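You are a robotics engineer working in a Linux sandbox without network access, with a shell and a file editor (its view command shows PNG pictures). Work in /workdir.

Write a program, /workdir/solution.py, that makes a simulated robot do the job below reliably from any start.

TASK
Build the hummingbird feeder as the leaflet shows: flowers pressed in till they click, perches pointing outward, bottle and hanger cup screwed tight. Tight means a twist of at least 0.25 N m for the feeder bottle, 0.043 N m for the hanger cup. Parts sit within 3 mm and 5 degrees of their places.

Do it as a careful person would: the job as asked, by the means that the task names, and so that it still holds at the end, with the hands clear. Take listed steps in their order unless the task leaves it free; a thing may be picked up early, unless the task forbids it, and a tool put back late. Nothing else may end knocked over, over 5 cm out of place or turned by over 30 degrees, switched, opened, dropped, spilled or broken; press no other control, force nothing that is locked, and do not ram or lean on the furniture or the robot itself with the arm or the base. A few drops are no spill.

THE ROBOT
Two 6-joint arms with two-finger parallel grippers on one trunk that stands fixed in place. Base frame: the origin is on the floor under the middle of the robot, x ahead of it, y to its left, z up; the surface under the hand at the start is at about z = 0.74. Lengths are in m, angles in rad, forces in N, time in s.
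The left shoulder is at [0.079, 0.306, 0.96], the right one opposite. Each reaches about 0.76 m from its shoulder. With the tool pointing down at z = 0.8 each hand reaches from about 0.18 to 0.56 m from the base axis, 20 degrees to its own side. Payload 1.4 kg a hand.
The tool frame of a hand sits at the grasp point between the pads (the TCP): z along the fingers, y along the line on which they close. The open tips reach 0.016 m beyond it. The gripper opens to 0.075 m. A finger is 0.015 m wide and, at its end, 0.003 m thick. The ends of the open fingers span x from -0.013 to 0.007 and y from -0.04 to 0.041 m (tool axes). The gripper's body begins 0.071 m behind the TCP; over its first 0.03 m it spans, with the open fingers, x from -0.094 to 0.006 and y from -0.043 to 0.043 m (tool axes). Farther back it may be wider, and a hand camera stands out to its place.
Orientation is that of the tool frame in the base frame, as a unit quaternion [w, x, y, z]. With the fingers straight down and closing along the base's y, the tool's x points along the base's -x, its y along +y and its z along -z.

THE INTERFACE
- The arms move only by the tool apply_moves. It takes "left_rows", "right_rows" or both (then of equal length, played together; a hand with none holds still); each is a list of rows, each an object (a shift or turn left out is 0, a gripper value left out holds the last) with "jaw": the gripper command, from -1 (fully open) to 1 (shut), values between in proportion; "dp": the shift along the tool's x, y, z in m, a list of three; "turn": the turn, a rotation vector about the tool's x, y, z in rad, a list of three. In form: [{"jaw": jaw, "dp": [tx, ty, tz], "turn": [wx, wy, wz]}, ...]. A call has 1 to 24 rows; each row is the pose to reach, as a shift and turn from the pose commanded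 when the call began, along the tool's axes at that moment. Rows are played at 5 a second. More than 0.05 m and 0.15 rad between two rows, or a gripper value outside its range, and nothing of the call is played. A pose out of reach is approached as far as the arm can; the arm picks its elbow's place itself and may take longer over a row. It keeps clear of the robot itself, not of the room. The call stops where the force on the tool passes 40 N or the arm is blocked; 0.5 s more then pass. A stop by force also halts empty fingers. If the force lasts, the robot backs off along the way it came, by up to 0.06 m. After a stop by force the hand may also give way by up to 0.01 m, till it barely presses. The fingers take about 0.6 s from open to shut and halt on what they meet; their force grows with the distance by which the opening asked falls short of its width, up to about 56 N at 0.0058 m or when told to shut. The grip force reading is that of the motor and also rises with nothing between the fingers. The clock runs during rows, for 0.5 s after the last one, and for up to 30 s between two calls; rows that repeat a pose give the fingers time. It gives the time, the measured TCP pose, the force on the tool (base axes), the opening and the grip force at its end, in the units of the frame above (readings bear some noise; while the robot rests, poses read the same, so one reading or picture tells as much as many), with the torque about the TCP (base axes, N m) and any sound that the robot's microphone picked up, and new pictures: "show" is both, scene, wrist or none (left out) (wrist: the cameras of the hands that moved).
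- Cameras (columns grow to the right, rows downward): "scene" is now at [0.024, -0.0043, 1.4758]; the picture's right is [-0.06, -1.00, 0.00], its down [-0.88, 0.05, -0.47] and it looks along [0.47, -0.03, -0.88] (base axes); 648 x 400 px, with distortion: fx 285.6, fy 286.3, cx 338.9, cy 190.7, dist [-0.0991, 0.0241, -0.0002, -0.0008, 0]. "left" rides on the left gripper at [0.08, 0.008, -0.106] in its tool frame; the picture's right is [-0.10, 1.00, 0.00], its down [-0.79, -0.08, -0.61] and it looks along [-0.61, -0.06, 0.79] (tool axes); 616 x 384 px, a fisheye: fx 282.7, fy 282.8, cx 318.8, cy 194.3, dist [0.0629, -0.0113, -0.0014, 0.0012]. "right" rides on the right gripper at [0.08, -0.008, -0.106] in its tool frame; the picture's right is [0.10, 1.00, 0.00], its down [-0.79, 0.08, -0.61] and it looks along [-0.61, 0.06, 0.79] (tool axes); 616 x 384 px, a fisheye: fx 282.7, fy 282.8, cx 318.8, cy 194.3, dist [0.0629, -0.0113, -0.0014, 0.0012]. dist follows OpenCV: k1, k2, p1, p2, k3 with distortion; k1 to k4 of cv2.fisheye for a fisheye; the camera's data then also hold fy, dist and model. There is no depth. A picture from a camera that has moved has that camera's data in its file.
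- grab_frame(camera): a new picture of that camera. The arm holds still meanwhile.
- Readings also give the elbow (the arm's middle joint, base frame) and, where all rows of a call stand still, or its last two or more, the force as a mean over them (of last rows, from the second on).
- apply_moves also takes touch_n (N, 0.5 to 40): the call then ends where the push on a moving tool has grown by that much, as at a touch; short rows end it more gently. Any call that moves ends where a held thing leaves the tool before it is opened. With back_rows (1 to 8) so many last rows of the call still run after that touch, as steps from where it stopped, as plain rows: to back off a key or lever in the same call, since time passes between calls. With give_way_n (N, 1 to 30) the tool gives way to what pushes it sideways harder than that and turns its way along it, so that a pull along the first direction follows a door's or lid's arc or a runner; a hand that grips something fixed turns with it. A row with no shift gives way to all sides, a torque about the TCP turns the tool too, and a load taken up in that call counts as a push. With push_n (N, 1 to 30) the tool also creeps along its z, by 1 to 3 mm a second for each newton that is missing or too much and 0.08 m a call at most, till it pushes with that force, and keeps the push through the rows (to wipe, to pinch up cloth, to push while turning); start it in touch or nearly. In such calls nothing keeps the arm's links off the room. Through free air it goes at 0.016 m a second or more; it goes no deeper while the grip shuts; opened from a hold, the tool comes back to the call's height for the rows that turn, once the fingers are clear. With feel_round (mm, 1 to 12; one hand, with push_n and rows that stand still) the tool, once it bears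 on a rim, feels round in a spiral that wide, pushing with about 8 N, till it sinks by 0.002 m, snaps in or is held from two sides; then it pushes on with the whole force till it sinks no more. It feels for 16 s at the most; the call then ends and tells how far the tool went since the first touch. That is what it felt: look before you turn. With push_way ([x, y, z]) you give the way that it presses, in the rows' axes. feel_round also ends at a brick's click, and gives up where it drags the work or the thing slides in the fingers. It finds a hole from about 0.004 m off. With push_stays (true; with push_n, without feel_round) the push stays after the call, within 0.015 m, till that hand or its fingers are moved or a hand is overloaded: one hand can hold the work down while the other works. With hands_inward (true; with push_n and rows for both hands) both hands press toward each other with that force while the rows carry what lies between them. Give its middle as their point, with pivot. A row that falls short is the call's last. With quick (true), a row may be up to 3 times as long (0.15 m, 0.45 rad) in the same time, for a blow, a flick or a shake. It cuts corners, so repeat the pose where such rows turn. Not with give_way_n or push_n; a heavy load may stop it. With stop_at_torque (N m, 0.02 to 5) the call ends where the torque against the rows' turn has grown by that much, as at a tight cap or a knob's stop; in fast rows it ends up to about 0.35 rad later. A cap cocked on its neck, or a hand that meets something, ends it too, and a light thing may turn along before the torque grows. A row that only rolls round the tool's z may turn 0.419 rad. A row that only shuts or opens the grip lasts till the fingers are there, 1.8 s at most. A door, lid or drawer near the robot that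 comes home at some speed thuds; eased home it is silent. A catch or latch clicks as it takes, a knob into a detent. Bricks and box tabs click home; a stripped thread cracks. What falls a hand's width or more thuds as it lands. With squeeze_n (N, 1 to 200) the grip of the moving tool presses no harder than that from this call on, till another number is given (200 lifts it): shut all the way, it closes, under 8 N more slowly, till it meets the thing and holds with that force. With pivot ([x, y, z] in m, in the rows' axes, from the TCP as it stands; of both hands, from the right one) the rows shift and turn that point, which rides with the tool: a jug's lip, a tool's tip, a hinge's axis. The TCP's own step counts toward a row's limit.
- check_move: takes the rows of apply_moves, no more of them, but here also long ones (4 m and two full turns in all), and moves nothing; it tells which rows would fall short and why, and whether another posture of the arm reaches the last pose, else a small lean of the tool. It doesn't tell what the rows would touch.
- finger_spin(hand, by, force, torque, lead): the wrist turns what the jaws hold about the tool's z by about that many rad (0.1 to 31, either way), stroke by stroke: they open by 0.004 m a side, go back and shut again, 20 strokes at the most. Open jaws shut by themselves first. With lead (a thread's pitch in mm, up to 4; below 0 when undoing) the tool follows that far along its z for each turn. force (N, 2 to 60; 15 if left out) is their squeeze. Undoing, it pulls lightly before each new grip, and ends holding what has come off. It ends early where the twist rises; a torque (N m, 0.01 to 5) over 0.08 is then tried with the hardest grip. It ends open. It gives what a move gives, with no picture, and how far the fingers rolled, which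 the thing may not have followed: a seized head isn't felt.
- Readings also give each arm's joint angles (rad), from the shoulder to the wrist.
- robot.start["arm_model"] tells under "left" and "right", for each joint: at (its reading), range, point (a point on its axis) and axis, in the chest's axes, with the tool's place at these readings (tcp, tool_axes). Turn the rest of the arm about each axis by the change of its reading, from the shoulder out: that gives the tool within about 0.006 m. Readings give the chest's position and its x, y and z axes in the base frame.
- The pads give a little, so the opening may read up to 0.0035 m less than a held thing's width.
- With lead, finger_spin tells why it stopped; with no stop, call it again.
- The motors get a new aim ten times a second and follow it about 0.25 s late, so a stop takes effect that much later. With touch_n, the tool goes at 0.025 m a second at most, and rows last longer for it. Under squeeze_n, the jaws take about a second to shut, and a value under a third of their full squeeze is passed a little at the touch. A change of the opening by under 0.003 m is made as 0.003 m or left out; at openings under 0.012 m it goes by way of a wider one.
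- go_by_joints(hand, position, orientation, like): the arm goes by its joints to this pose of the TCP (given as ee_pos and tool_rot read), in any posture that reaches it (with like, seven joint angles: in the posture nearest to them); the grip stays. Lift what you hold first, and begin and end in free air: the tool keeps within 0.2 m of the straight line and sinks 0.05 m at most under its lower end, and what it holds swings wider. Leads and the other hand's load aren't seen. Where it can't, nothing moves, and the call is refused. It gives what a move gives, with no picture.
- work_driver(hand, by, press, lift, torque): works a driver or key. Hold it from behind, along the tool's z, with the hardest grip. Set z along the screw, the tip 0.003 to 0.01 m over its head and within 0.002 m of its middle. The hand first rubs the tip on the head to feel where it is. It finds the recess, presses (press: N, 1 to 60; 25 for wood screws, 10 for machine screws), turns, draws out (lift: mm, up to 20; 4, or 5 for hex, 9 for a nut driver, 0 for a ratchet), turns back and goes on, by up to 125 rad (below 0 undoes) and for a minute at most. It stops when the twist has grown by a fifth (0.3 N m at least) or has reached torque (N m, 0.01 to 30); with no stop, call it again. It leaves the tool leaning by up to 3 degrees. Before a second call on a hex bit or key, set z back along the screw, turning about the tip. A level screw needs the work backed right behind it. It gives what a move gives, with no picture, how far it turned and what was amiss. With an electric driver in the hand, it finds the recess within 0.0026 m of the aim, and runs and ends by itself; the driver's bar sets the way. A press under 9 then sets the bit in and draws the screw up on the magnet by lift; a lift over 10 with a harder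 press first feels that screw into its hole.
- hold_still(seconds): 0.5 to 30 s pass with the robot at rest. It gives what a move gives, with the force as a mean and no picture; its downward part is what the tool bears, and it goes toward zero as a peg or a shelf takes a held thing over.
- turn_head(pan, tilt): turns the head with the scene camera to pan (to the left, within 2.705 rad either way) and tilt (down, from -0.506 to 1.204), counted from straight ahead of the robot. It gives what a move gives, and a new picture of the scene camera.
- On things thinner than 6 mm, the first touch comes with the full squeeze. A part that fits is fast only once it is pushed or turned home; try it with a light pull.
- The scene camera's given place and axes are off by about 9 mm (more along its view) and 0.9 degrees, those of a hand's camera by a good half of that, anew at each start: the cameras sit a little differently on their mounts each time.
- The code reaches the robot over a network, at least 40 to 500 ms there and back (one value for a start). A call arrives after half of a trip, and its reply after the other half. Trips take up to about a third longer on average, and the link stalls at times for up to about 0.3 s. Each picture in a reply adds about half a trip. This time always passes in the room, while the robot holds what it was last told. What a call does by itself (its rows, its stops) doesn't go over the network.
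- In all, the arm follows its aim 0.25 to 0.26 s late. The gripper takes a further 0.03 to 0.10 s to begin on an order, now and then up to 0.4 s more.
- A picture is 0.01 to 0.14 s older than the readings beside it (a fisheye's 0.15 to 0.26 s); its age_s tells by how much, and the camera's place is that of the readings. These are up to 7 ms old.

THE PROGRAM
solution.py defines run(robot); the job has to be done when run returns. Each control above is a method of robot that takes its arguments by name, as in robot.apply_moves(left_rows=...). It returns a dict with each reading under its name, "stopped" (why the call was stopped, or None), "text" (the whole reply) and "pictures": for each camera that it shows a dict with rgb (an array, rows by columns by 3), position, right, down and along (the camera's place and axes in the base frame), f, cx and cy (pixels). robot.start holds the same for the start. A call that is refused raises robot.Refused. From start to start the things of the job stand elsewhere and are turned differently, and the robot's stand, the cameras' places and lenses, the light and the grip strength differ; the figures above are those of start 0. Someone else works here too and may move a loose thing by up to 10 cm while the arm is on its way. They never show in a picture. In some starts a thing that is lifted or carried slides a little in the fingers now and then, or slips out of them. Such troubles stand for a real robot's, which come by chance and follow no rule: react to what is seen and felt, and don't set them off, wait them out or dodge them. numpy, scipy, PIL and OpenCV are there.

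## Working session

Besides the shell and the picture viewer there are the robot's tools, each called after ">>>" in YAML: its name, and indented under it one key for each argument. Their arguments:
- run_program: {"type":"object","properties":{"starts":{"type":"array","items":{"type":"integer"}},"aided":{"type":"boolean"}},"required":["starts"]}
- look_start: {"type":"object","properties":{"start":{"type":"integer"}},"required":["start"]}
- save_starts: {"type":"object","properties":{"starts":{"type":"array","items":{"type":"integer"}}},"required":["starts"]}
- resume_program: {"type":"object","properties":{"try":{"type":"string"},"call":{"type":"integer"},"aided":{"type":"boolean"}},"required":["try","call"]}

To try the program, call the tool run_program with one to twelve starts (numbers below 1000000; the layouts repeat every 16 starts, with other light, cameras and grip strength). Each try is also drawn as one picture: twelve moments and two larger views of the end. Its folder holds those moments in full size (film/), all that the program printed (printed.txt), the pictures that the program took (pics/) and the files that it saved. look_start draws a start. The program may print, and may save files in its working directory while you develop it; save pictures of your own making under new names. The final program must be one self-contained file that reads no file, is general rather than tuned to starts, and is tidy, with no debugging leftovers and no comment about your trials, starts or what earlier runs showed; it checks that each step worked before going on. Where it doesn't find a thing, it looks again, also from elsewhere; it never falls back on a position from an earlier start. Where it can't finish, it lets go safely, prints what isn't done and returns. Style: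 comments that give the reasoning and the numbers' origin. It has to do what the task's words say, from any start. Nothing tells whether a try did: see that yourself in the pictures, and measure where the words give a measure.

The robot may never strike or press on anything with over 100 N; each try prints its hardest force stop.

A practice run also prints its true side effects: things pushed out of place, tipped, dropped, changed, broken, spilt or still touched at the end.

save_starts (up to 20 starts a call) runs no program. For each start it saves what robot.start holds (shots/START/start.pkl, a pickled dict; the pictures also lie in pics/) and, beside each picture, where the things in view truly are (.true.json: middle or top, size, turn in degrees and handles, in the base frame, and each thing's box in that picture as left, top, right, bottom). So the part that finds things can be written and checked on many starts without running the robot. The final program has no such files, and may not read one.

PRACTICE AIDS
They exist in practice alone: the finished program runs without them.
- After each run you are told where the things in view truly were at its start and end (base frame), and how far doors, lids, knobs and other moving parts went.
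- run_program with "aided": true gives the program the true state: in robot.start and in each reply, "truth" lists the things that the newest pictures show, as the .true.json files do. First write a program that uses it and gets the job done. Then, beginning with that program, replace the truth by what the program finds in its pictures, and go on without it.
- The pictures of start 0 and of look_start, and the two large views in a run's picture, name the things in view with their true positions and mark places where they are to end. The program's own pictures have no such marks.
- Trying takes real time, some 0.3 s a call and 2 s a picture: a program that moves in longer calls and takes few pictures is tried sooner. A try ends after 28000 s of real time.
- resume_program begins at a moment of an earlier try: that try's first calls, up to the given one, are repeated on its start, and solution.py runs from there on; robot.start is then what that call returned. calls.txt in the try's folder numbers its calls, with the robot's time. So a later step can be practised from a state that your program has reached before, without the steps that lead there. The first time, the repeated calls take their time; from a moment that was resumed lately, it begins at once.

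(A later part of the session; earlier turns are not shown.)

View /workdir/tmp/a.png

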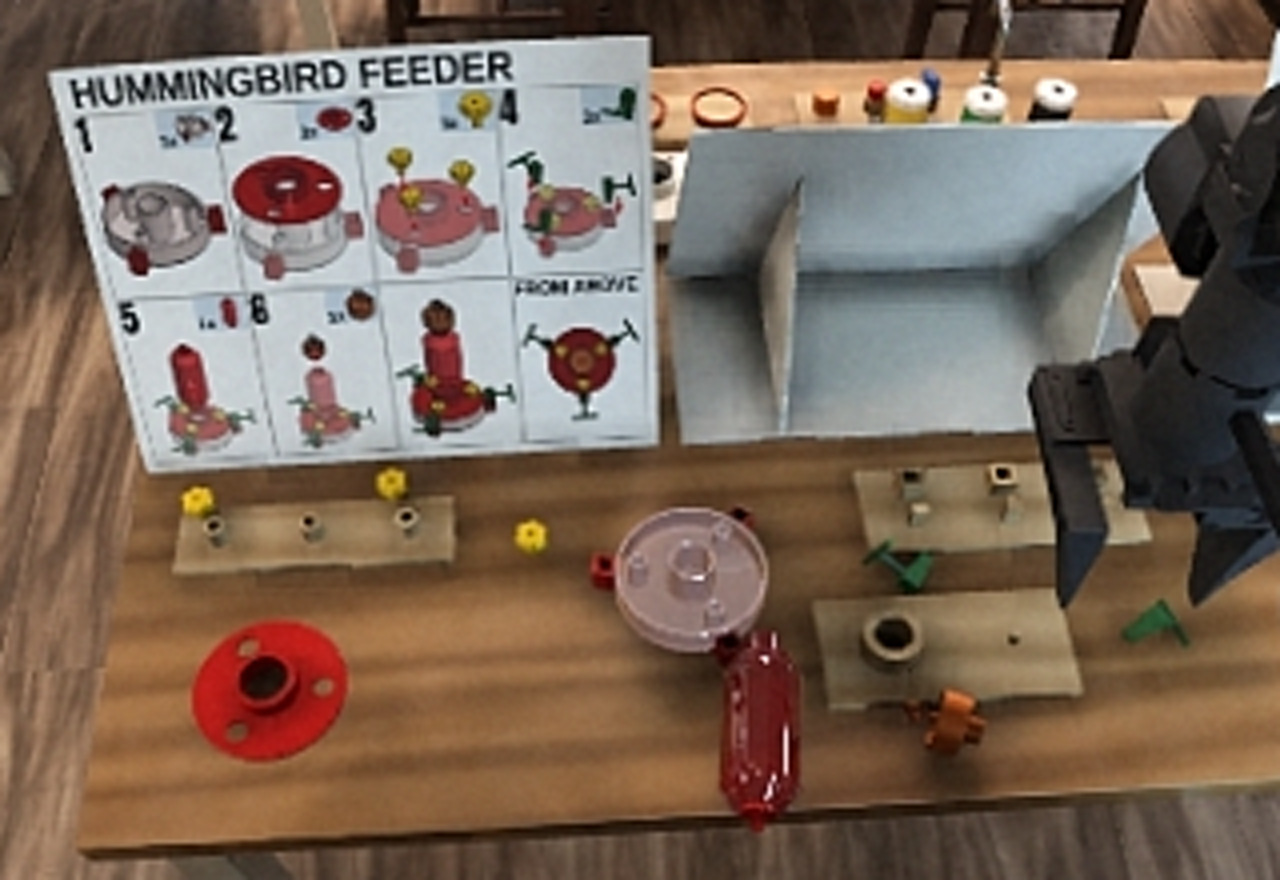

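View /workdir/tmp/b.png

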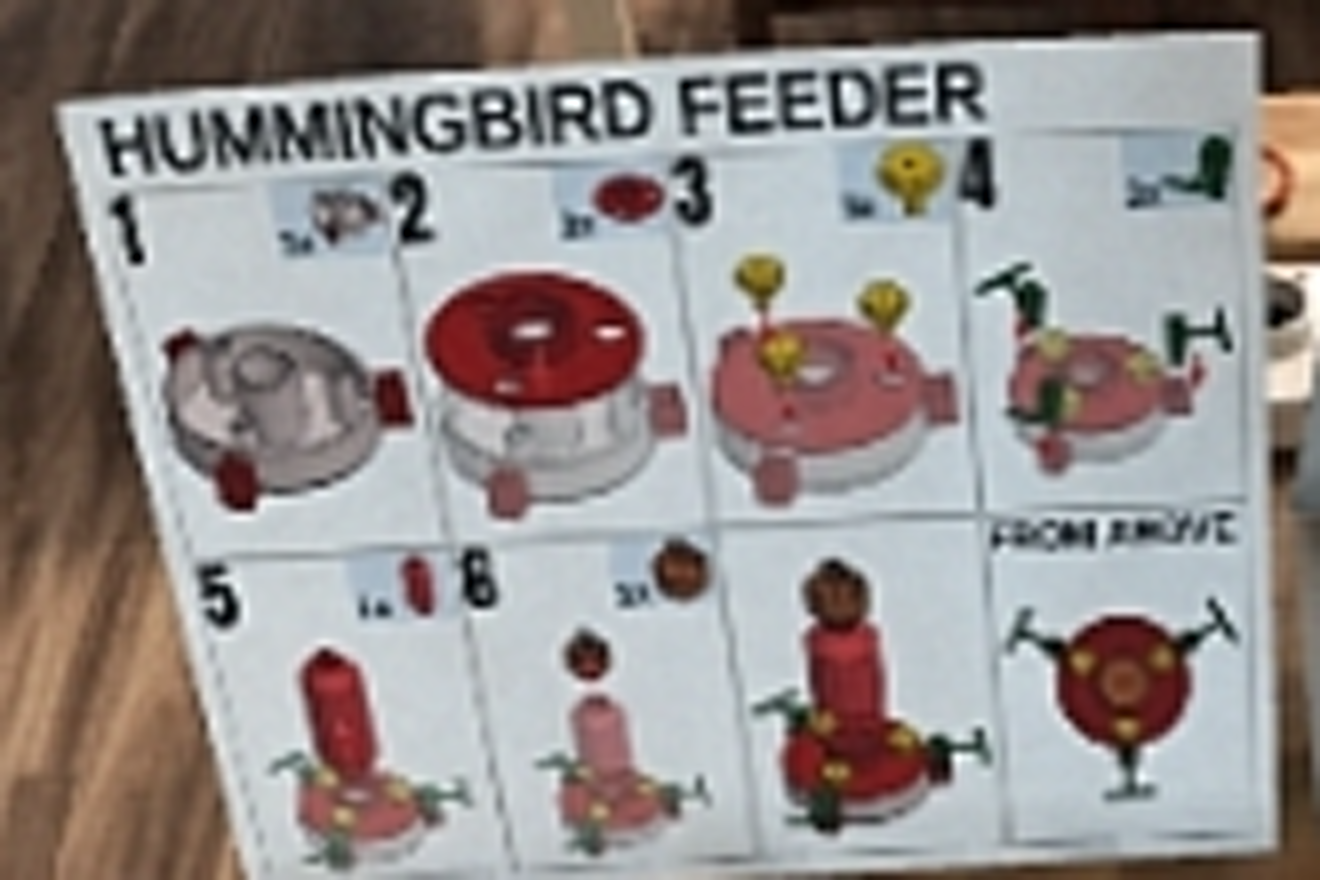

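```bash
cd /workdir; python3 -c "
import cv2, numpy as np, json
for g in range(4):
    ims=[]
    for s in range(4*g,4*g+4):
        im=cv2.imread(f'shots/{s}/pics/000_scene.png')
        c=cv2.resize(im[60:280,130:560],None,fx=2,fy=2,interpolation=cv2.INTER_CUBIC)
        cv2.putText(c,str(s),(10,30),0,1,(0,255,0),2)
        ims.append(c)
    cv2.imwrite(f'tmp/g{g}.png',np.vstack([np.hstack(ims[:2]),np.hstack(ims[2:])]))
for s in range(16):
    print('start',s)
    seen={}
    for cam in ['scene','left','right']:
        for t in json.load(open(f'shots/{s}/pics/000_{cam}.true.json'))['things']:
            seen[(t['name'],tuple(t['centre']))]=t
    for k in sorted(seen):
        t=seen[k]
        print('  ',t['name'],t['centre'],t['size'],t['yaw'],t['tilt'],t['foot_top_z'],{a:b for a,b in t.items() if a not in ('name','centre','size','yaw','tilt','foot_top_z','box')} or '')
"
```

```text
start 0
   bottle rack [0.43, -0.26, 0.755] [0.19, 0.09, 0.03] -90.0 0 [0.74, 0.77] 
   feeder basin [0.497, -0.066, 0.76] [0.136, 0.131, 0.04] 170.0 0 [0.74, 0.78] 
   feeder bottle [0.36, -0.111, 0.767] [0.056, 0.056, 0.147] 82.0 90 [0.735, 0.8] 
   feeder cover [0.427, 0.24, 0.749] [0.114, 0.113, 0.018] -121.0 0 [0.74, 0.758] 
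   feeder flower [0.537, 0.044, 0.752] [0.025, 0.025, 0.024] 21.0 0 [0.74, 0.763] 
   feeder flower [0.582, 0.303, 0.76] [0.025, 0.025, 0.024] 163.0 0 [0.748, 0.771] 
   feeder flower [0.595, 0.153, 0.752] [0.025, 0.025, 0.024] -148.0 0 [0.74, 0.763] 
   feeder perch [0.437, -0.424, 0.747] [0.043, 0.042, 0.034] -76.0 34 [0.721, 0.773] 
   feeder perch [0.503, -0.237, 0.754] [0.043, 0.042, 0.034] 57.0 90 [0.727, 0.781] 
   feeder perch [0.526, -0.517, 0.747] [0.043, 0.042, 0.034] 135.0 34 [0.721, 0.773] 
   flower board [0.559, 0.215, 0.752] [0.22, 0.06, 0.024] -91.0 0 [0.74, 0.764] 
   hanger cup [0.363, -0.239, 0.763] [0.046, 0.046, 0.059] 65.0 90 [0.74, 0.786] 
   perch board [0.555, -0.33, 0.755] [0.23, 0.08, 0.029] -90.0 0 [0.74, 0.769] 
   water filter leaflet [0.731, -0.29, 0.873] [0.42, 0.193, 0.265] 90.0 0 [0.74, 1.005] 
start 1
   bottle rack [0.358, -0.231, 0.755] [0.19, 0.09, 0.03] -103.0 0 [0.74, 0.77] 
   feeder basin [0.469, -0.022, 0.76] [0.136, 0.131, 0.04] 91.0 0 [0.74, 0.78] 
   feeder bottle [0.495, -0.15, 0.768] [0.056, 0.056, 0.147] -173.0 90 [0.74, 0.796] 
   feeder cover [0.338, 0.165, 0.749] [0.114, 0.113, 0.018] 26.0 0 [0.74, 0.758] 
   feeder flower [0.302, 0.035, 0.752] [0.025, 0.025, 0.024] -11.0 0 [0.74, 0.763] 
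   feeder flower [0.458, 0.178, 0.752] [0.025, 0.025, 0.024] 105.0 0 [0.74, 0.763] 
   feeder flower [0.485, 0.329, 0.752] [0.025, 0.025, 0.024] 28.0 0 [0.74, 0.763] 
   feeder leaflet [0.688, 0.159, 0.873] [0.42, 0.193, 0.265] -90.0 0 [0.74, 1.005] 
   feeder perch [0.364, -0.39, 0.747] [0.043, 0.042, 0.034] 105.0 34 [0.721, 0.773] 
   feeder perch [0.495, -0.446, 0.754] [0.043, 0.042, 0.034] -161.0 43 [0.723, 0.785] 
   feeder perch [0.54, -0.304, 0.754] [0.043, 0.042, 0.034] -51.0 43 [0.723, 0.785] 
   flower board [0.512, 0.223, 0.752] [0.22, 0.06, 0.024] -101.0 0 [0.74, 0.764] 
   hanger cup [0.391, -0.426, 0.767] [0.046, 0.046, 0.059] 53.0 45 [0.724, 0.81] 
   perch board [0.505, -0.33, 0.755] [0.23, 0.08, 0.029] -90.0 0 [0.74, 0.769] 
   water filter leaflet [0.681, -0.29, 0.873] [0.42, 0.193, 0.265] 90.0 0 [0.74, 1.005] 
start 2
   bottle rack [0.451, -0.247, 0.755] [0.19, 0.09, 0.03] -104.0 0 [0.74, 0.77] 
   feeder basin [0.584, -0.005, 0.76] [0.136, 0.131, 0.04] 0.0 0 [0.74, 0.78] 
   feeder bottle [0.428, -0.244, 0.775] [0.056, 0.056, 0.147] 72.0 90 [0.737, 0.814] 
   feeder cover [0.437, 0.076, 0.749] [0.114, 0.113, 0.018] -97.0 0 [0.74, 0.758] 
   feeder flower [0.42, -0.042, 0.752] [0.025, 0.025, 0.024] 5.0 0 [0.74, 0.763] 
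   feeder flower [0.482, 0.232, 0.752] [0.025, 0.025, 0.024] 18.0 0 [0.74, 0.763] 
   feeder flower [0.559, 0.227, 0.752] [0.025, 0.025, 0.024] 167.0 0 [0.74, 0.763] 
   feeder perch [0.413, -0.431, 0.747] [0.043, 0.042, 0.034] -140.0 34 [0.721, 0.773] 
   feeder perch [0.62, -0.194, 0.751] [0.043, 0.042, 0.034] 97.0 46 [0.724, 0.778] 
   feeder perch [0.632, -0.33, 0.763] [0.043, 0.042, 0.034] 62.0 10 [0.742, 0.783] 
   flower board [0.602, 0.247, 0.752] [0.22, 0.06, 0.024] -101.0 0 [0.74, 0.764] 
   hanger cup [0.448, -0.095, 0.763] [0.046, 0.046, 0.059] 179.0 90 [0.74, 0.786] 
   perch board [0.618, -0.313, 0.755] [0.23, 0.08, 0.029] -89.0 0 [0.74, 0.769] 
start 3
   bottle rack [0.444, -0.304, 0.755] [0.19, 0.09, 0.03] -86.0 0 [0.74, 0.77] 
   feeder basin [0.517, -0.108, 0.76] [0.136, 0.131, 0.04] -86.0 0 [0.74, 0.78] 
   feeder bottle [0.38, -0.181, 0.768] [0.056, 0.056, 0.147] 84.0 90 [0.733, 0.803] 
   feeder cover [0.444, 0.091, 0.749] [0.114, 0.113, 0.018] -85.0 0 [0.74, 0.758] 
   feeder flower [0.444, 0.19, 0.752] [0.025, 0.025, 0.024] -4.0 0 [0.74, 0.763] 
   feeder flower [0.512, 0.286, 0.752] [0.025, 0.025, 0.024] -29.0 0 [0.74, 0.763] 
   feeder flower [0.529, 0.196, 0.752] [0.025, 0.025, 0.024] -23.0 0 [0.74, 0.763] 
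   feeder perch [0.337, -0.277, 0.747] [0.043, 0.042, 0.034] -175.0 34 [0.721, 0.773] 
   feeder perch [0.48, -0.55, 0.747] [0.043, 0.042, 0.034] -124.0 34 [0.721, 0.773] 
   feeder perch [0.539, -0.451, 0.755] [0.043, 0.042, 0.034] 111.0 34 [0.729, 0.781] 
   flower board [0.568, 0.176, 0.752] [0.22, 0.06, 0.024] -86.0 0 [0.74, 0.764] 
   hanger cup [0.389, -0.404, 0.767] [0.046, 0.046, 0.059] 156.0 43 [0.724, 0.811] 
   perch board [0.568, -0.368, 0.755] [0.23, 0.08, 0.029] -88.0 0 [0.74, 0.769] 
start 4
   bottle rack [0.48, -0.26, 0.755] [0.19, 0.09, 0.03] -90.0 0 [0.74, 0.77] 
   feeder basin [0.46, -0.032, 0.76] [0.136, 0.131, 0.04] -166.0 0 [0.74, 0.78] 
   feeder bottle [0.394, -0.251, 0.768] [0.056, 0.056, 0.147] -122.0 90 [0.74, 0.796] 
   feeder cover [0.457, 0.195, 0.749] [0.114, 0.113, 0.018] 37.0 0 [0.74, 0.758] 
   feeder flower [0.576, 0.31, 0.752] [0.025, 0.025, 0.024] -147.0 0 [0.74, 0.763] 
   feeder flower [0.601, 0.245, 0.76] [0.025, 0.025, 0.024] 149.0 0 [0.748, 0.771] 
   feeder flower [0.653, 0.291, 0.752] [0.025, 0.025, 0.024] 4.0 0 [0.74, 0.763] 
   feeder perch [0.526, -0.394, 0.747] [0.043, 0.042, 0.034] 23.0 34 [0.721, 0.773] 
   feeder perch [0.566, -0.297, 0.751] [0.043, 0.042, 0.034] -167.0 46 [0.724, 0.778] 
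   feeder perch [0.626, -0.204, 0.751] [0.043, 0.042, 0.034] -91.0 22 [0.727, 0.775] 
   flower board [0.61, 0.19, 0.752] [0.22, 0.06, 0.024] -90.0 0 [0.74, 0.764] 
   hanger cup [0.549, -0.143, 0.767] [0.046, 0.046, 0.059] -135.0 43 [0.726, 0.809] 
   perch board [0.605, -0.33, 0.755] [0.23, 0.08, 0.029] -90.0 0 [0.74, 0.769] 
start 5
   bottle rack [0.33, -0.36, 0.755] [0.19, 0.09, 0.03] -90.0 0 [0.74, 0.77] 
   feeder basin [0.417, -0.17, 0.76] [0.136, 0.131, 0.04] -90.0 0 [0.74, 0.78] 
   feeder bottle [0.29, -0.201, 0.768] [0.056, 0.056, 0.147] 42.0 90 [0.74, 0.796] 
   feeder cover [0.274, 0.066, 0.749] [0.114, 0.113, 0.018] 124.0 0 [0.74, 0.758] 
   feeder flower [0.274, -0.065, 0.752] [0.025, 0.025, 0.024] -139.0 0 [0.74, 0.763] 
   feeder flower [0.386, 0.08, 0.752] [0.025, 0.025, 0.024] 31.0 0 [0.74, 0.763] 
   feeder flower [0.498, 0.204, 0.752] [0.025, 0.025, 0.024] -34.0 0 [0.74, 0.763] 
   feeder leaflet [0.629, 0.05, 0.873] [0.42, 0.193, 0.265] -90.0 0 [0.74, 1.005] 
   feeder perch [0.389, -0.544, 0.747] [0.043, 0.042, 0.034] 87.0 34 [0.721, 0.773] 
   feeder perch [0.44, -0.293, 0.75] [0.043, 0.042, 0.034] -40.0 32 [0.72, 0.78] 
   feeder perch [0.485, -0.41, 0.751] [0.043, 0.042, 0.034] 160.0 22 [0.727, 0.775] 
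   flower board [0.465, 0.119, 0.752] [0.22, 0.06, 0.024] -85.0 0 [0.74, 0.764] 
   hanger cup [0.261, -0.406, 0.763] [0.046, 0.046, 0.059] -107.0 90 [0.74, 0.786] 
   perch board [0.455, -0.43, 0.755] [0.23, 0.08, 0.029] -90.0 0 [0.74, 0.769] 
   water filter leaflet [0.631, -0.39, 0.873] [0.42, 0.193, 0.265] 90.0 0 [0.74, 1.005] 
start 6
   bottle rack [0.33, -0.26, 0.755] [0.19, 0.09, 0.03] -90.0 0 [0.74, 0.77] 
   feeder basin [0.417, -0.07, 0.76] [0.136, 0.131, 0.04] -90.0 0 [0.74, 0.78] 
   feeder bottle [0.242, -0.003, 0.768] [0.056, 0.056, 0.147] -73.0 90 [0.734, 0.801] 
   feeder cover [0.316, 0.143, 0.749] [0.114, 0.113, 0.018] 62.0 0 [0.74, 0.758] 
   feeder flower [0.246, 0.035, 0.752] [0.025, 0.025, 0.024] -37.0 180 [0.74, 0.763] 
   feeder flower [0.44, 0.029, 0.752] [0.025, 0.025, 0.024] 78.0 0 [0.74, 0.763] 
   feeder flower [0.489, 0.104, 0.752] [0.025, 0.025, 0.024] 53.0 90 [0.736, 0.769] 
   feeder leaflet [0.637, 0.153, 0.873] [0.42, 0.193, 0.265] -92.0 0 [0.74, 1.005] 
   feeder perch [0.454, -0.2, 0.751] [0.043, 0.042, 0.034] -142.0 32 [0.72, 0.781] 
   feeder perch [0.456, -0.342, 0.765] [0.043, 0.042, 0.034] 160.0 0 [0.748, 0.782] 
   feeder perch [0.478, -0.528, 0.747] [0.043, 0.042, 0.034] -85.0 34 [0.721, 0.773] 
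   flower board [0.462, 0.191, 0.752] [0.22, 0.06, 0.024] -94.0 0 [0.74, 0.764] 
   hanger cup [0.32, -0.42, 0.763] [0.046, 0.046, 0.059] -170.0 90 [0.74, 0.786] 
   perch board [0.455, -0.33, 0.755] [0.23, 0.08, 0.029] -90.0 0 [0.74, 0.769] 
   water filter leaflet [0.631, -0.29, 0.873] [0.42, 0.193, 0.265] 90.0 0 [0.74, 1.005] 
start 7
   bottle rack [0.43, -0.16, 0.755] [0.19, 0.09, 0.03] -90.0 0 [0.74, 0.77] 
   feeder basin [0.475, 0.03, 0.76] [0.136, 0.131, 0.04] -91.0 0 [0.74, 0.78] 
   feeder bottle [0.345, -0.261, 0.768] [0.056, 0.056, 0.147] 66.0 90 [0.74, 0.796] 
   feeder cover [0.402, 0.311, 0.749] [0.114, 0.113, 0.018] -42.0 0 [0.74, 0.758] 
   feeder flower [0.408, 0.132, 0.752] [0.025, 0.025, 0.024] -102.0 0 [0.74, 0.763] 
   feeder flower [0.468, 0.187, 0.752] [0.025, 0.025, 0.024] 139.0 180 [0.74, 0.763] 
   feeder flower [0.514, 0.364, 0.752] [0.025, 0.025, 0.024] 28.0 0 [0.74, 0.763] 
   feeder perch [0.551, -0.259, 0.755] [0.043, 0.042, 0.034] 124.0 34 [0.729, 0.781] 
   feeder perch [0.551, -0.126, 0.755] [0.043, 0.042, 0.034] 151.0 34 [0.729, 0.781] 
   feeder perch [0.554, -0.395, 0.747] [0.043, 0.042, 0.034] -71.0 34 [0.721, 0.773] 
   flower board [0.56, 0.29, 0.752] [0.22, 0.06, 0.024] -90.0 0 [0.74, 0.764] 
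   hanger cup [0.429, -0.304, 0.763] [0.046, 0.046, 0.059] 86.0 90 [0.74, 0.786] 
   new diaphragm [0.46, -0.63, 0.749] [0.036, 0.036, 0.018] -90.0 0 [0.74, 0.758] 
start 8
   bottle rack [0.25, -0.21, 0.755] [0.19, 0.09, 0.03] -100.0 0 [0.74, 0.77] 
   feeder basin [0.36, 0.009, 0.76] [0.136, 0.131, 0.04] -95.0 0 [0.74, 0.78] 
   feeder bottle [0.184, -0.175, 0.768] [0.056, 0.056, 0.147] -1.0 90 [0.737, 0.799] 
   feeder cover [0.265, 0.178, 0.749] [0.114, 0.113, 0.018] -83.0 0 [0.74, 0.758] 
   feeder flower [0.187, 0.082, 0.752] [0.025, 0.025, 0.024] 134.0 0 [0.74, 0.763] 
   feeder flower [0.283, 0.27, 0.752] [0.025, 0.025, 0.024] 92.0 0 [0.74, 0.763] 
   feeder flower [0.336, 0.201, 0.752] [0.025, 0.025, 0.024] 170.0 180 [0.74, 0.763] 
   feeder leaflet [0.564, 0.2, 0.873] [0.42, 0.193, 0.265] -92.0 0 [0.74, 1.005] 
   feeder perch [0.255, -0.398, 0.747] [0.043, 0.042, 0.034] 49.0 34 [0.721, 0.773] 
   feeder perch [0.387, -0.17, 0.763] [0.043, 0.042, 0.034] -13.0 10 [0.742, 0.784] 
   feeder perch [0.396, -0.25, 0.763] [0.043, 0.042, 0.034] -15.0 10 [0.742, 0.783] 
   flower board [0.385, 0.239, 0.752] [0.22, 0.06, 0.024] -95.0 0 [0.74, 0.764] 
   hanger cup [0.259, -0.213, 0.771] [0.046, 0.046, 0.059] 122.0 90 [0.744, 0.797] 
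   perch board [0.404, -0.266, 0.755] [0.23, 0.08, 0.029] -78.0 0 [0.74, 0.769] 
   water filter leaflet [0.581, -0.24, 0.873] [0.42, 0.193, 0.265] 90.0 0 [0.74, 1.005] 
start 9
   bottle rack [0.28, -0.31, 0.755] [0.19, 0.09, 0.03] -90.0 0 [0.74, 0.77] 
   feeder basin [0.386, -0.122, 0.76] [0.136, 0.131, 0.04] -94.0 0 [0.74, 0.78] 
   feeder bottle [0.214, -0.242, 0.773] [0.056, 0.056, 0.147] -100.0 97 [0.733, 0.812] 
   feeder cover [0.27, 0.07, 0.749] [0.114, 0.113, 0.018] 42.0 0 [0.74, 0.758] 
   feeder flower [0.252, -0.15, 0.752] [0.025, 0.025, 0.024] -127.0 0 [0.74, 0.763] 
   feeder flower [0.408, 0.286, 0.752] [0.025, 0.025, 0.024] -65.0 0 [0.74, 0.763] 
   feeder flower [0.45, 0.173, 0.752] [0.025, 0.025, 0.024] 149.0 0 [0.74, 0.763] 
   feeder leaflet [0.589, 0.1, 0.873] [0.42, 0.193, 0.265] -89.0 0 [0.74, 1.005] 
   feeder perch [0.335, -0.535, 0.747] [0.043, 0.042, 0.034] 109.0 34 [0.721, 0.773] 
   feeder perch [0.345, -0.477, 0.747] [0.043, 0.042, 0.034] 19.0 34 [0.721, 0.773] 
   feeder perch [0.406, -0.259, 0.755] [0.043, 0.042, 0.034] -153.0 34 [0.729, 0.781] 
   flower board [0.41, 0.14, 0.752] [0.22, 0.06, 0.024] -90.0 0 [0.74, 0.764] 
   hanger cup [0.235, -0.461, 0.763] [0.046, 0.046, 0.059] -76.0 90 [0.74, 0.786] 
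   perch board [0.405, -0.362, 0.755] [0.23, 0.08, 0.029] -88.0 0 [0.74, 0.769] 
   water filter leaflet [0.581, -0.34, 0.873] [0.42, 0.193, 0.265] 90.0 0 [0.74, 1.005] 
start 10
   bottle rack [0.37, -0.303, 0.755] [0.19, 0.09, 0.03] -105.0 0 [0.74, 0.77] 
   feeder basin [0.429, -0.064, 0.76] [0.136, 0.131, 0.04] -89.0 0 [0.74, 0.78] 
   feeder bottle [0.362, -0.308, 0.776] [0.056, 0.056, 0.147] 89.0 90 [0.747, 0.805] 
   feeder cover [0.309, 0.177, 0.749] [0.114, 0.113, 0.018] -150.0 0 [0.74, 0.758] 
   feeder flower [0.334, -0.084, 0.752] [0.025, 0.025, 0.024] -4.0 0 [0.74, 0.763] 
   feeder flower [0.42, 0.263, 0.752] [0.025, 0.025, 0.024] -95.0 0 [0.74, 0.763] 
   feeder flower [0.509, 0.04, 0.752] [0.025, 0.025, 0.024] -125.0 0 [0.74, 0.763] 
   feeder leaflet [0.685, 0.15, 0.873] [0.42, 0.193, 0.265] -89.0 0 [0.74, 1.005] 
   feeder perch [0.285, -0.237, 0.747] [0.043, 0.042, 0.034] -117.0 34 [0.721, 0.773] 
   feeder perch [0.383, -0.503, 0.747] [0.043, 0.042, 0.034] -34.0 34 [0.721, 0.773] 
   feeder perch [0.568, -0.313, 0.753] [0.043, 0.042, 0.034] 108.0 78 [0.724, 0.782] 
   flower board [0.51, 0.19, 0.752] [0.22, 0.06, 0.024] -90.0 0 [0.74, 0.764] 
   hanger cup [0.331, -0.369, 0.771] [0.046, 0.046, 0.059] -132.0 90 [0.746, 0.797] 
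   perch board [0.505, -0.33, 0.755] [0.23, 0.08, 0.029] -90.0 0 [0.74, 0.769] 
   water filter leaflet [0.681, -0.29, 0.873] [0.42, 0.193, 0.265] 90.0 0 [0.74, 1.005] 
start 11
   bottle rack [0.33, -0.16, 0.755] [0.19, 0.09, 0.03] -90.0 0 [0.74, 0.77] 
   feeder basin [0.425, 0.039, 0.76] [0.136, 0.131, 0.04] -79.0 0 [0.74, 0.78] 
   feeder bottle [0.252, -0.2, 0.768] [0.056, 0.056, 0.147] -107.0 90 [0.74, 0.796] 
   feeder cover [0.338, 0.229, 0.749] [0.114, 0.113, 0.018] 70.0 0 [0.74, 0.758] 
   feeder flower [0.276, 0.053, 0.752] [0.025, 0.025, 0.024] 66.0 0 [0.74, 0.763] 
   feeder flower [0.307, 0.109, 0.752] [0.025, 0.025, 0.024] 20.0 0 [0.74, 0.763] 
   feeder flower [0.365, 0.338, 0.752] [0.025, 0.025, 0.024] 27.0 0 [0.74, 0.763] 
   feeder leaflet [0.638, 0.257, 0.873] [0.42, 0.193, 0.265] -90.0 0 [0.74, 1.005] 
   feeder perch [0.231, -0.102, 0.747] [0.043, 0.042, 0.034] 139.0 34 [0.721, 0.773] 
   feeder perch [0.42, -0.168, 0.765] [0.043, 0.042, 0.034] 72.0 0 [0.748, 0.782] 
   feeder perch [0.464, -0.422, 0.747] [0.043, 0.042, 0.034] -174.0 34 [0.721, 0.773] 
   flower board [0.46, 0.29, 0.752] [0.22, 0.06, 0.024] -90.0 0 [0.74, 0.764] 
   hanger cup [0.296, -0.292, 0.763] [0.046, 0.046, 0.059] -121.0 90 [0.74, 0.786] 
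   perch board [0.454, -0.233, 0.755] [0.23, 0.08, 0.029] -89.0 0 [0.74, 0.769] 
   water filter leaflet [0.631, -0.19, 0.873] [0.42, 0.193, 0.265] 90.0 0 [0.74, 1.005] 
start 12
   bottle rack [0.475, -0.243, 0.755] [0.19, 0.09, 0.03] -76.0 0 [0.74, 0.77] 
   feeder basin [0.584, -0.025, 0.76] [0.136, 0.131, 0.04] -93.0 0 [0.74, 0.78] 
   feeder bottle [0.383, -0.2, 0.768] [0.056, 0.056, 0.147] -79.0 90 [0.74, 0.796] 
   feeder cover [0.49, 0.142, 0.749] [0.114, 0.113, 0.018] -96.0 0 [0.74, 0.758] 
   feeder flower [0.387, 0.056, 0.752] [0.025, 0.025, 0.024] -141.0 0 [0.74, 0.763] 
   feeder flower [0.49, 0.253, 0.752] [0.025, 0.025, 0.024] -15.0 0 [0.74, 0.763] 
   feeder flower [0.541, 0.249, 0.752] [0.025, 0.025, 0.024] -65.0 0 [0.74, 0.763] 
   feeder perch [0.431, -0.034, 0.747] [0.043, 0.042, 0.034] -175.0 34 [0.721, 0.773] 
   feeder perch [0.461, -0.42, 0.747] [0.043, 0.042, 0.034] -9.0 34 [0.721, 0.773] 
   feeder perch [0.644, -0.4, 0.757] [0.043, 0.042, 0.034] 80.0 110 [0.727, 0.787] 
   hanger cup [0.513, -0.279, 0.771] [0.046, 0.046, 0.059] 106.0 90 [0.748, 0.794] 
   perch board [0.6, -0.305, 0.755] [0.23, 0.08, 0.029] -90.0 0 [0.74, 0.769] 
start 13
   bottle rack [0.397, -0.231, 0.755] [0.19, 0.09, 0.03] -98.0 0 [0.74, 0.77] 
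   feeder basin [0.502, -0.01, 0.76] [0.136, 0.131, 0.04] 66.0 0 [0.74, 0.78] 
   feeder bottle [0.353, -0.377, 0.768] [0.056, 0.056, 0.147] -139.0 90 [0.74, 0.796] 
   feeder cover [0.423, 0.231, 0.749] [0.114, 0.113, 0.018] 110.0 0 [0.74, 0.758] 
   feeder flower [0.521, 0.371, 0.752] [0.025, 0.025, 0.024] 150.0 0 [0.74, 0.763] 
   feeder flower [0.529, 0.13, 0.752] [0.025, 0.025, 0.024] -28.0 0 [0.74, 0.763] 
   feeder flower [0.6, 0.213, 0.752] [0.025, 0.025, 0.024] 142.0 0 [0.74, 0.763] 
   feeder perch [0.507, -0.164, 0.751] [0.043, 0.042, 0.034] -27.0 22 [0.727, 0.775] 
   feeder perch [0.527, -0.427, 0.747] [0.043, 0.042, 0.034] 0.0 34 [0.721, 0.773] 
   feeder perch [0.571, -0.207, 0.759] [0.043, 0.042, 0.034] -179.0 7 [0.74, 0.778] 
   flower board [0.56, 0.256, 0.752] [0.22, 0.06, 0.024] -92.0 0 [0.74, 0.764] 
   hanger cup [0.361, -0.263, 0.771] [0.046, 0.046, 0.059] 173.0 90 [0.748, 0.794] 
   perch board [0.542, -0.275, 0.755] [0.23, 0.08, 0.029] -87.0 0 [0.74, 0.769] 
start 14
   bottle rack [0.346, -0.202, 0.755] [0.19, 0.09, 0.03] -90.0 0 [0.74, 0.77] 
   feeder basin [0.408, -0.007, 0.76] [0.136, 0.131, 0.04] -88.0 0 [0.74, 0.78] 
   feeder bottle [0.266, -0.303, 0.772] [0.056, 0.056, 0.147] -95.0 95 [0.733, 0.81] 
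   feeder cover [0.308, 0.24, 0.749] [0.114, 0.113, 0.018] 69.0 0 [0.74, 0.758] 
   feeder flower [0.241, -0.003, 0.752] [0.025, 0.025, 0.024] -133.0 0 [0.74, 0.763] 
   feeder flower [0.409, 0.377, 0.752] [0.025, 0.025, 0.024] 148.0 0 [0.74, 0.763] 
   feeder flower [0.439, 0.102, 0.752] [0.025, 0.025, 0.024] -146.0 0 [0.74, 0.763] 
   feeder leaflet [0.608, 0.202, 0.873] [0.42, 0.193, 0.265] -89.0 0 [0.74, 1.005] 
   feeder perch [0.238, -0.103, 0.747] [0.043, 0.042, 0.034] 125.0 34 [0.721, 0.773] 
   feeder perch [0.449, -0.125, 0.747] [0.043, 0.042, 0.034] -2.0 34 [0.721, 0.773] 
   feeder perch [0.458, -0.423, 0.747] [0.043, 0.042, 0.034] -155.0 34 [0.721, 0.773] 
   flower board [0.46, 0.24, 0.752] [0.22, 0.06, 0.024] -90.0 0 [0.74, 0.764] 
   hanger cup [0.341, -0.439, 0.763] [0.046, 0.046, 0.059] -10.0 90 [0.74, 0.786] 
   perch board [0.455, -0.28, 0.755] [0.23, 0.08, 0.029] -90.0 0 [0.74, 0.769] 
   water filter leaflet [0.631, -0.24, 0.873] [0.42, 0.193, 0.265] 90.0 0 [0.74, 1.005] 
start 15
   bottle rack [0.43, -0.26, 0.755] [0.19, 0.09, 0.03] -90.0 0 [0.74, 0.77] 
   feeder basin [0.502, -0.044, 0.76] [0.136, 0.131, 0.04] 178.0 0 [0.74, 0.78] 
   feeder bottle [0.457, -0.128, 0.767] [0.056, 0.056, 0.147] 76.0 90 [0.735, 0.8] 
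   feeder cover [0.424, 0.169, 0.749] [0.114, 0.113, 0.018] 5.0 0 [0.74, 0.758] 
   feeder flower [0.458, 0.284, 0.752] [0.025, 0.025, 0.024] 152.0 0 [0.74, 0.763] 
   feeder flower [0.52, 0.343, 0.752] [0.025, 0.025, 0.024] -121.0 0 [0.74, 0.763] 
   feeder flower [0.589, 0.089, 0.76] [0.025, 0.025, 0.024] -105.0 0 [0.748, 0.772] 
   feeder perch [0.542, -0.517, 0.747] [0.043, 0.042, 0.034] 173.0 34 [0.721, 0.773] 
   feeder perch [0.558, -0.255, 0.765] [0.043, 0.042, 0.034] 180.0 0 [0.748, 0.782] 
   feeder perch [0.578, -0.182, 0.747] [0.043, 0.042, 0.034] -97.0 34 [0.721, 0.773] 
   flower board [0.563, 0.193, 0.752] [0.22, 0.06, 0.024] -91.0 0 [0.74, 0.764] 
   hanger cup [0.387, -0.441, 0.763] [0.046, 0.046, 0.059] -137.0 90 [0.74, 0.786] 
   perch board [0.555, -0.33, 0.755] [0.23, 0.08, 0.029] -90.0 0 [0.74, 0.769] 
```

View /workdir/tmp/g0.png

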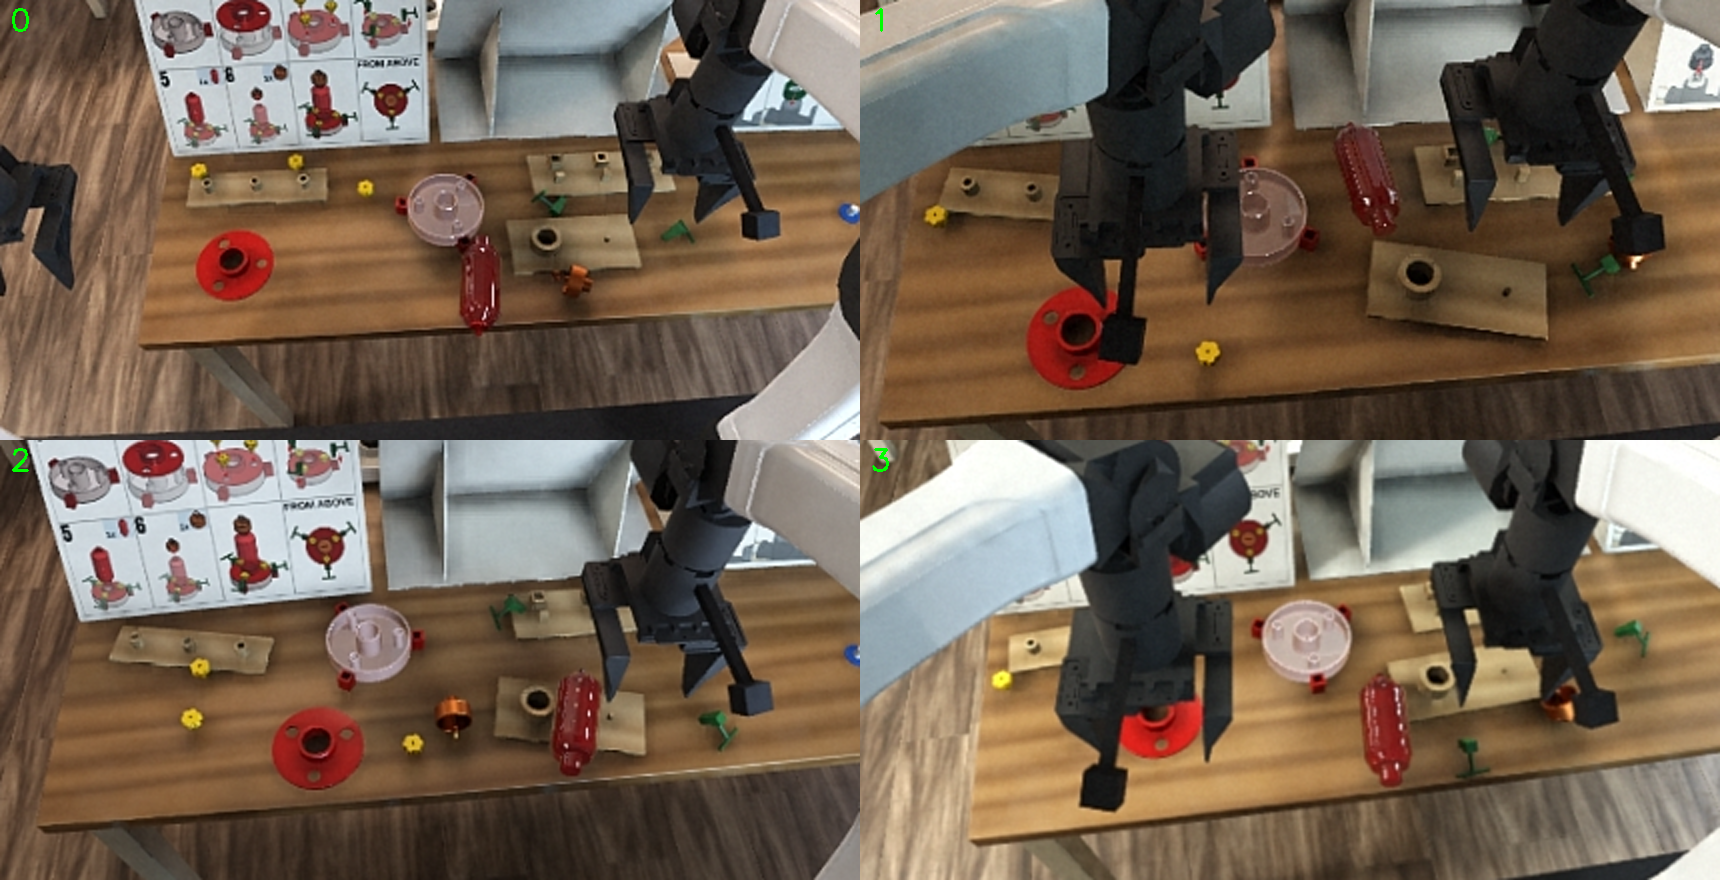

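View /workdir/tmp/g1.png

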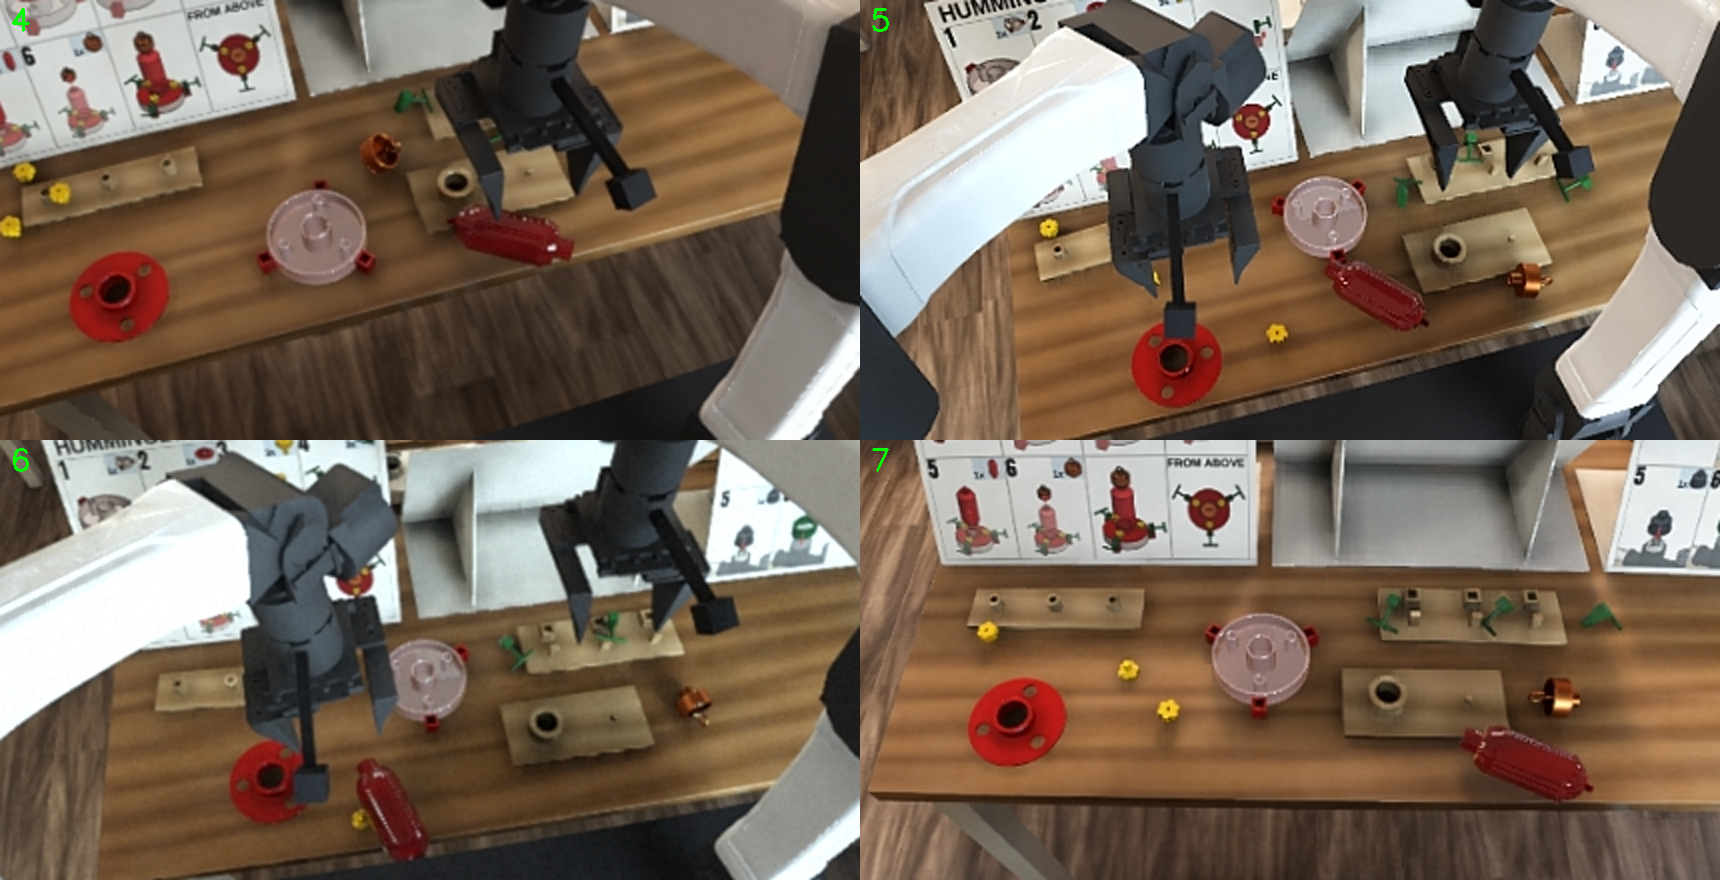

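View /workdir/tmp/g2.png

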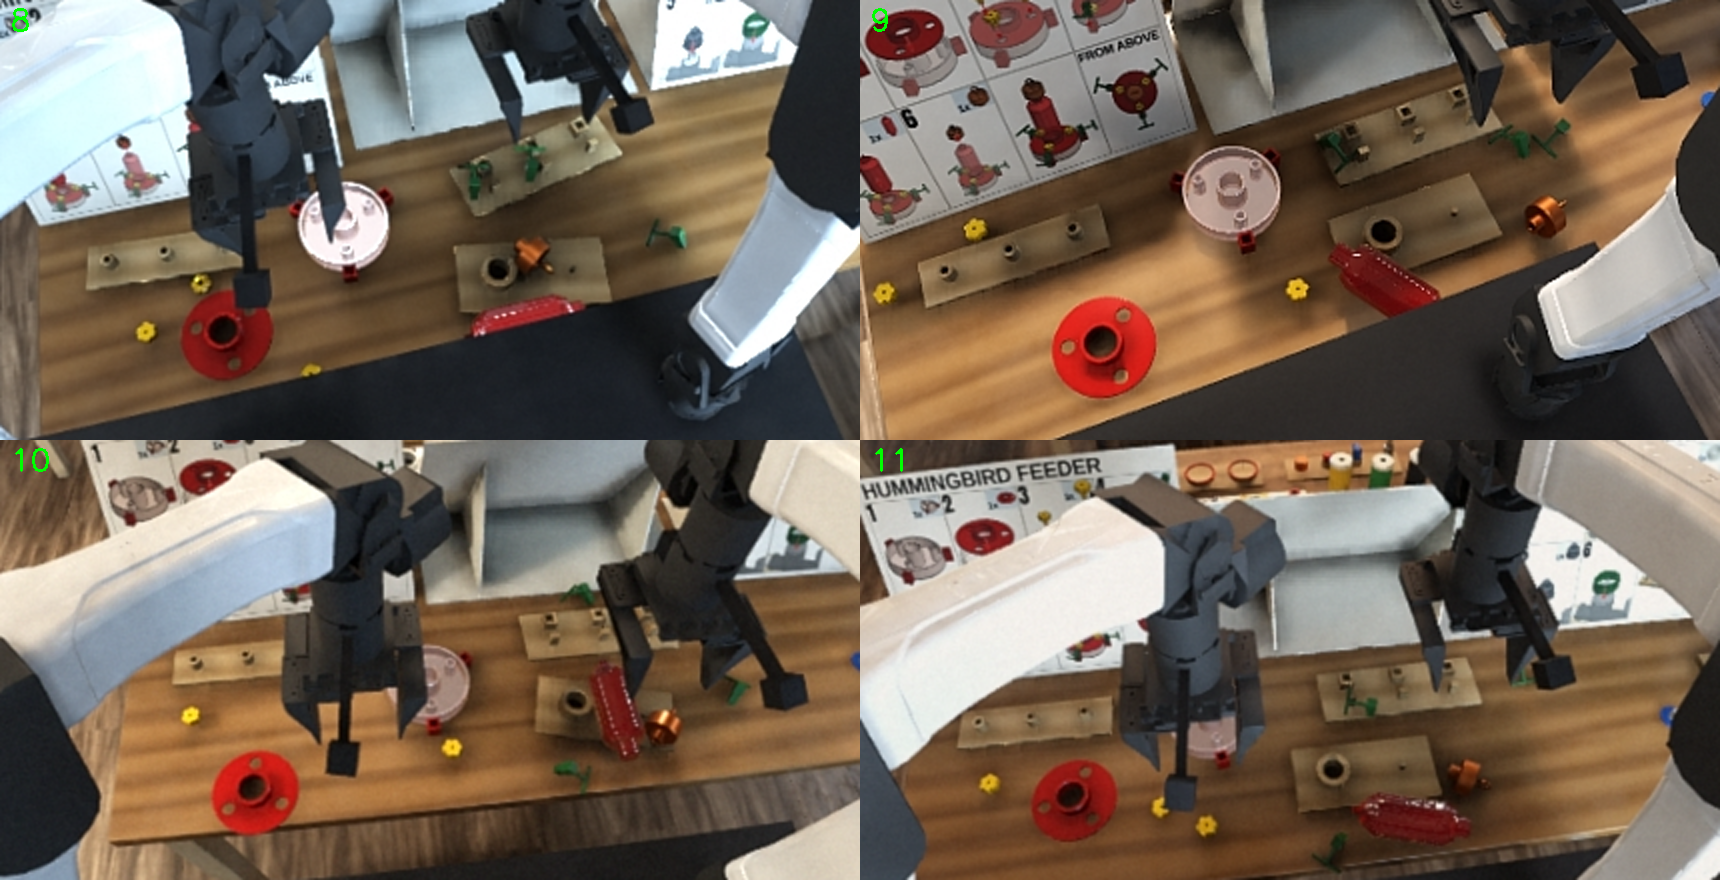

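View /workdir/tmp/g3.png

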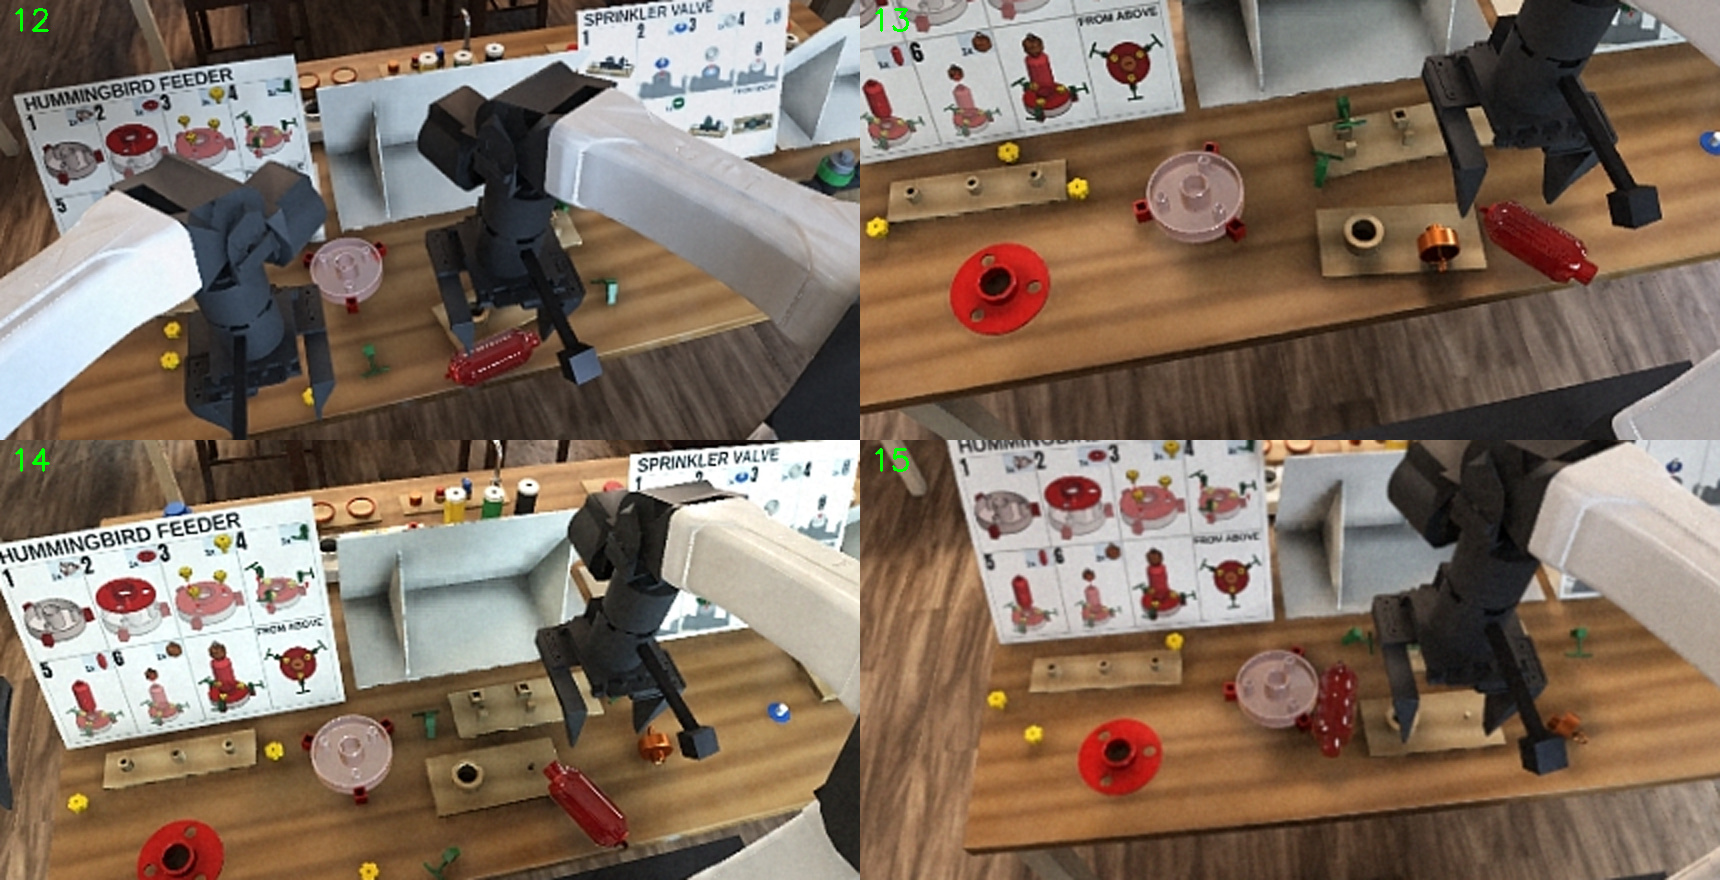

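>>> look_start:
  start: 8

```text
time_s: 0.0
left_ee_pos: [0.2676, 0.0601, 0.9601]
left_tool_rot: [0.004, 0.003, 1.0, 0.001]
left_force: [-0.2, -0.2, -0.8]
left_moment: [-0.02, 0.01, 0.02]
left_width: 0.0749
left_finger_force: 0.0
left_joint angles: [0.764, 0.286, 0.0, 1.574, 1.276, 1.578, 0.761]
left_elbow: [0.1278, 0.2351, 1.2131]
right_ee_pos: [0.3295, -0.2175, 0.9601]
right_tool_rot: [0.003, 0.001, 1.0, 0.004]
right_force: [-0.4, -1.2, -0.2]
right_moment: [0.04, 0.01, 0.01]
right_width: 0.0749
right_finger_force: 0.1
right_joint angles: [0.255, 0.194, 0.0, 1.691, 1.25, 1.564, 0.255]
right_elbow: [0.128, -0.2821, 1.2191]
chest position: [0.0001, -0.0, 0.9601]
chest axes: [[1.0, 0.0, 0.0], [0.0, 1.0, 0.0], [0.0, 0.0, 1.0]]
head pan, tilt: [-0.223, 1.166]
pictures: runs/002_start8/pics/000_scene.png, runs/002_start8/pics/000_right.png, runs/002_start8/pics/000_left.png
```

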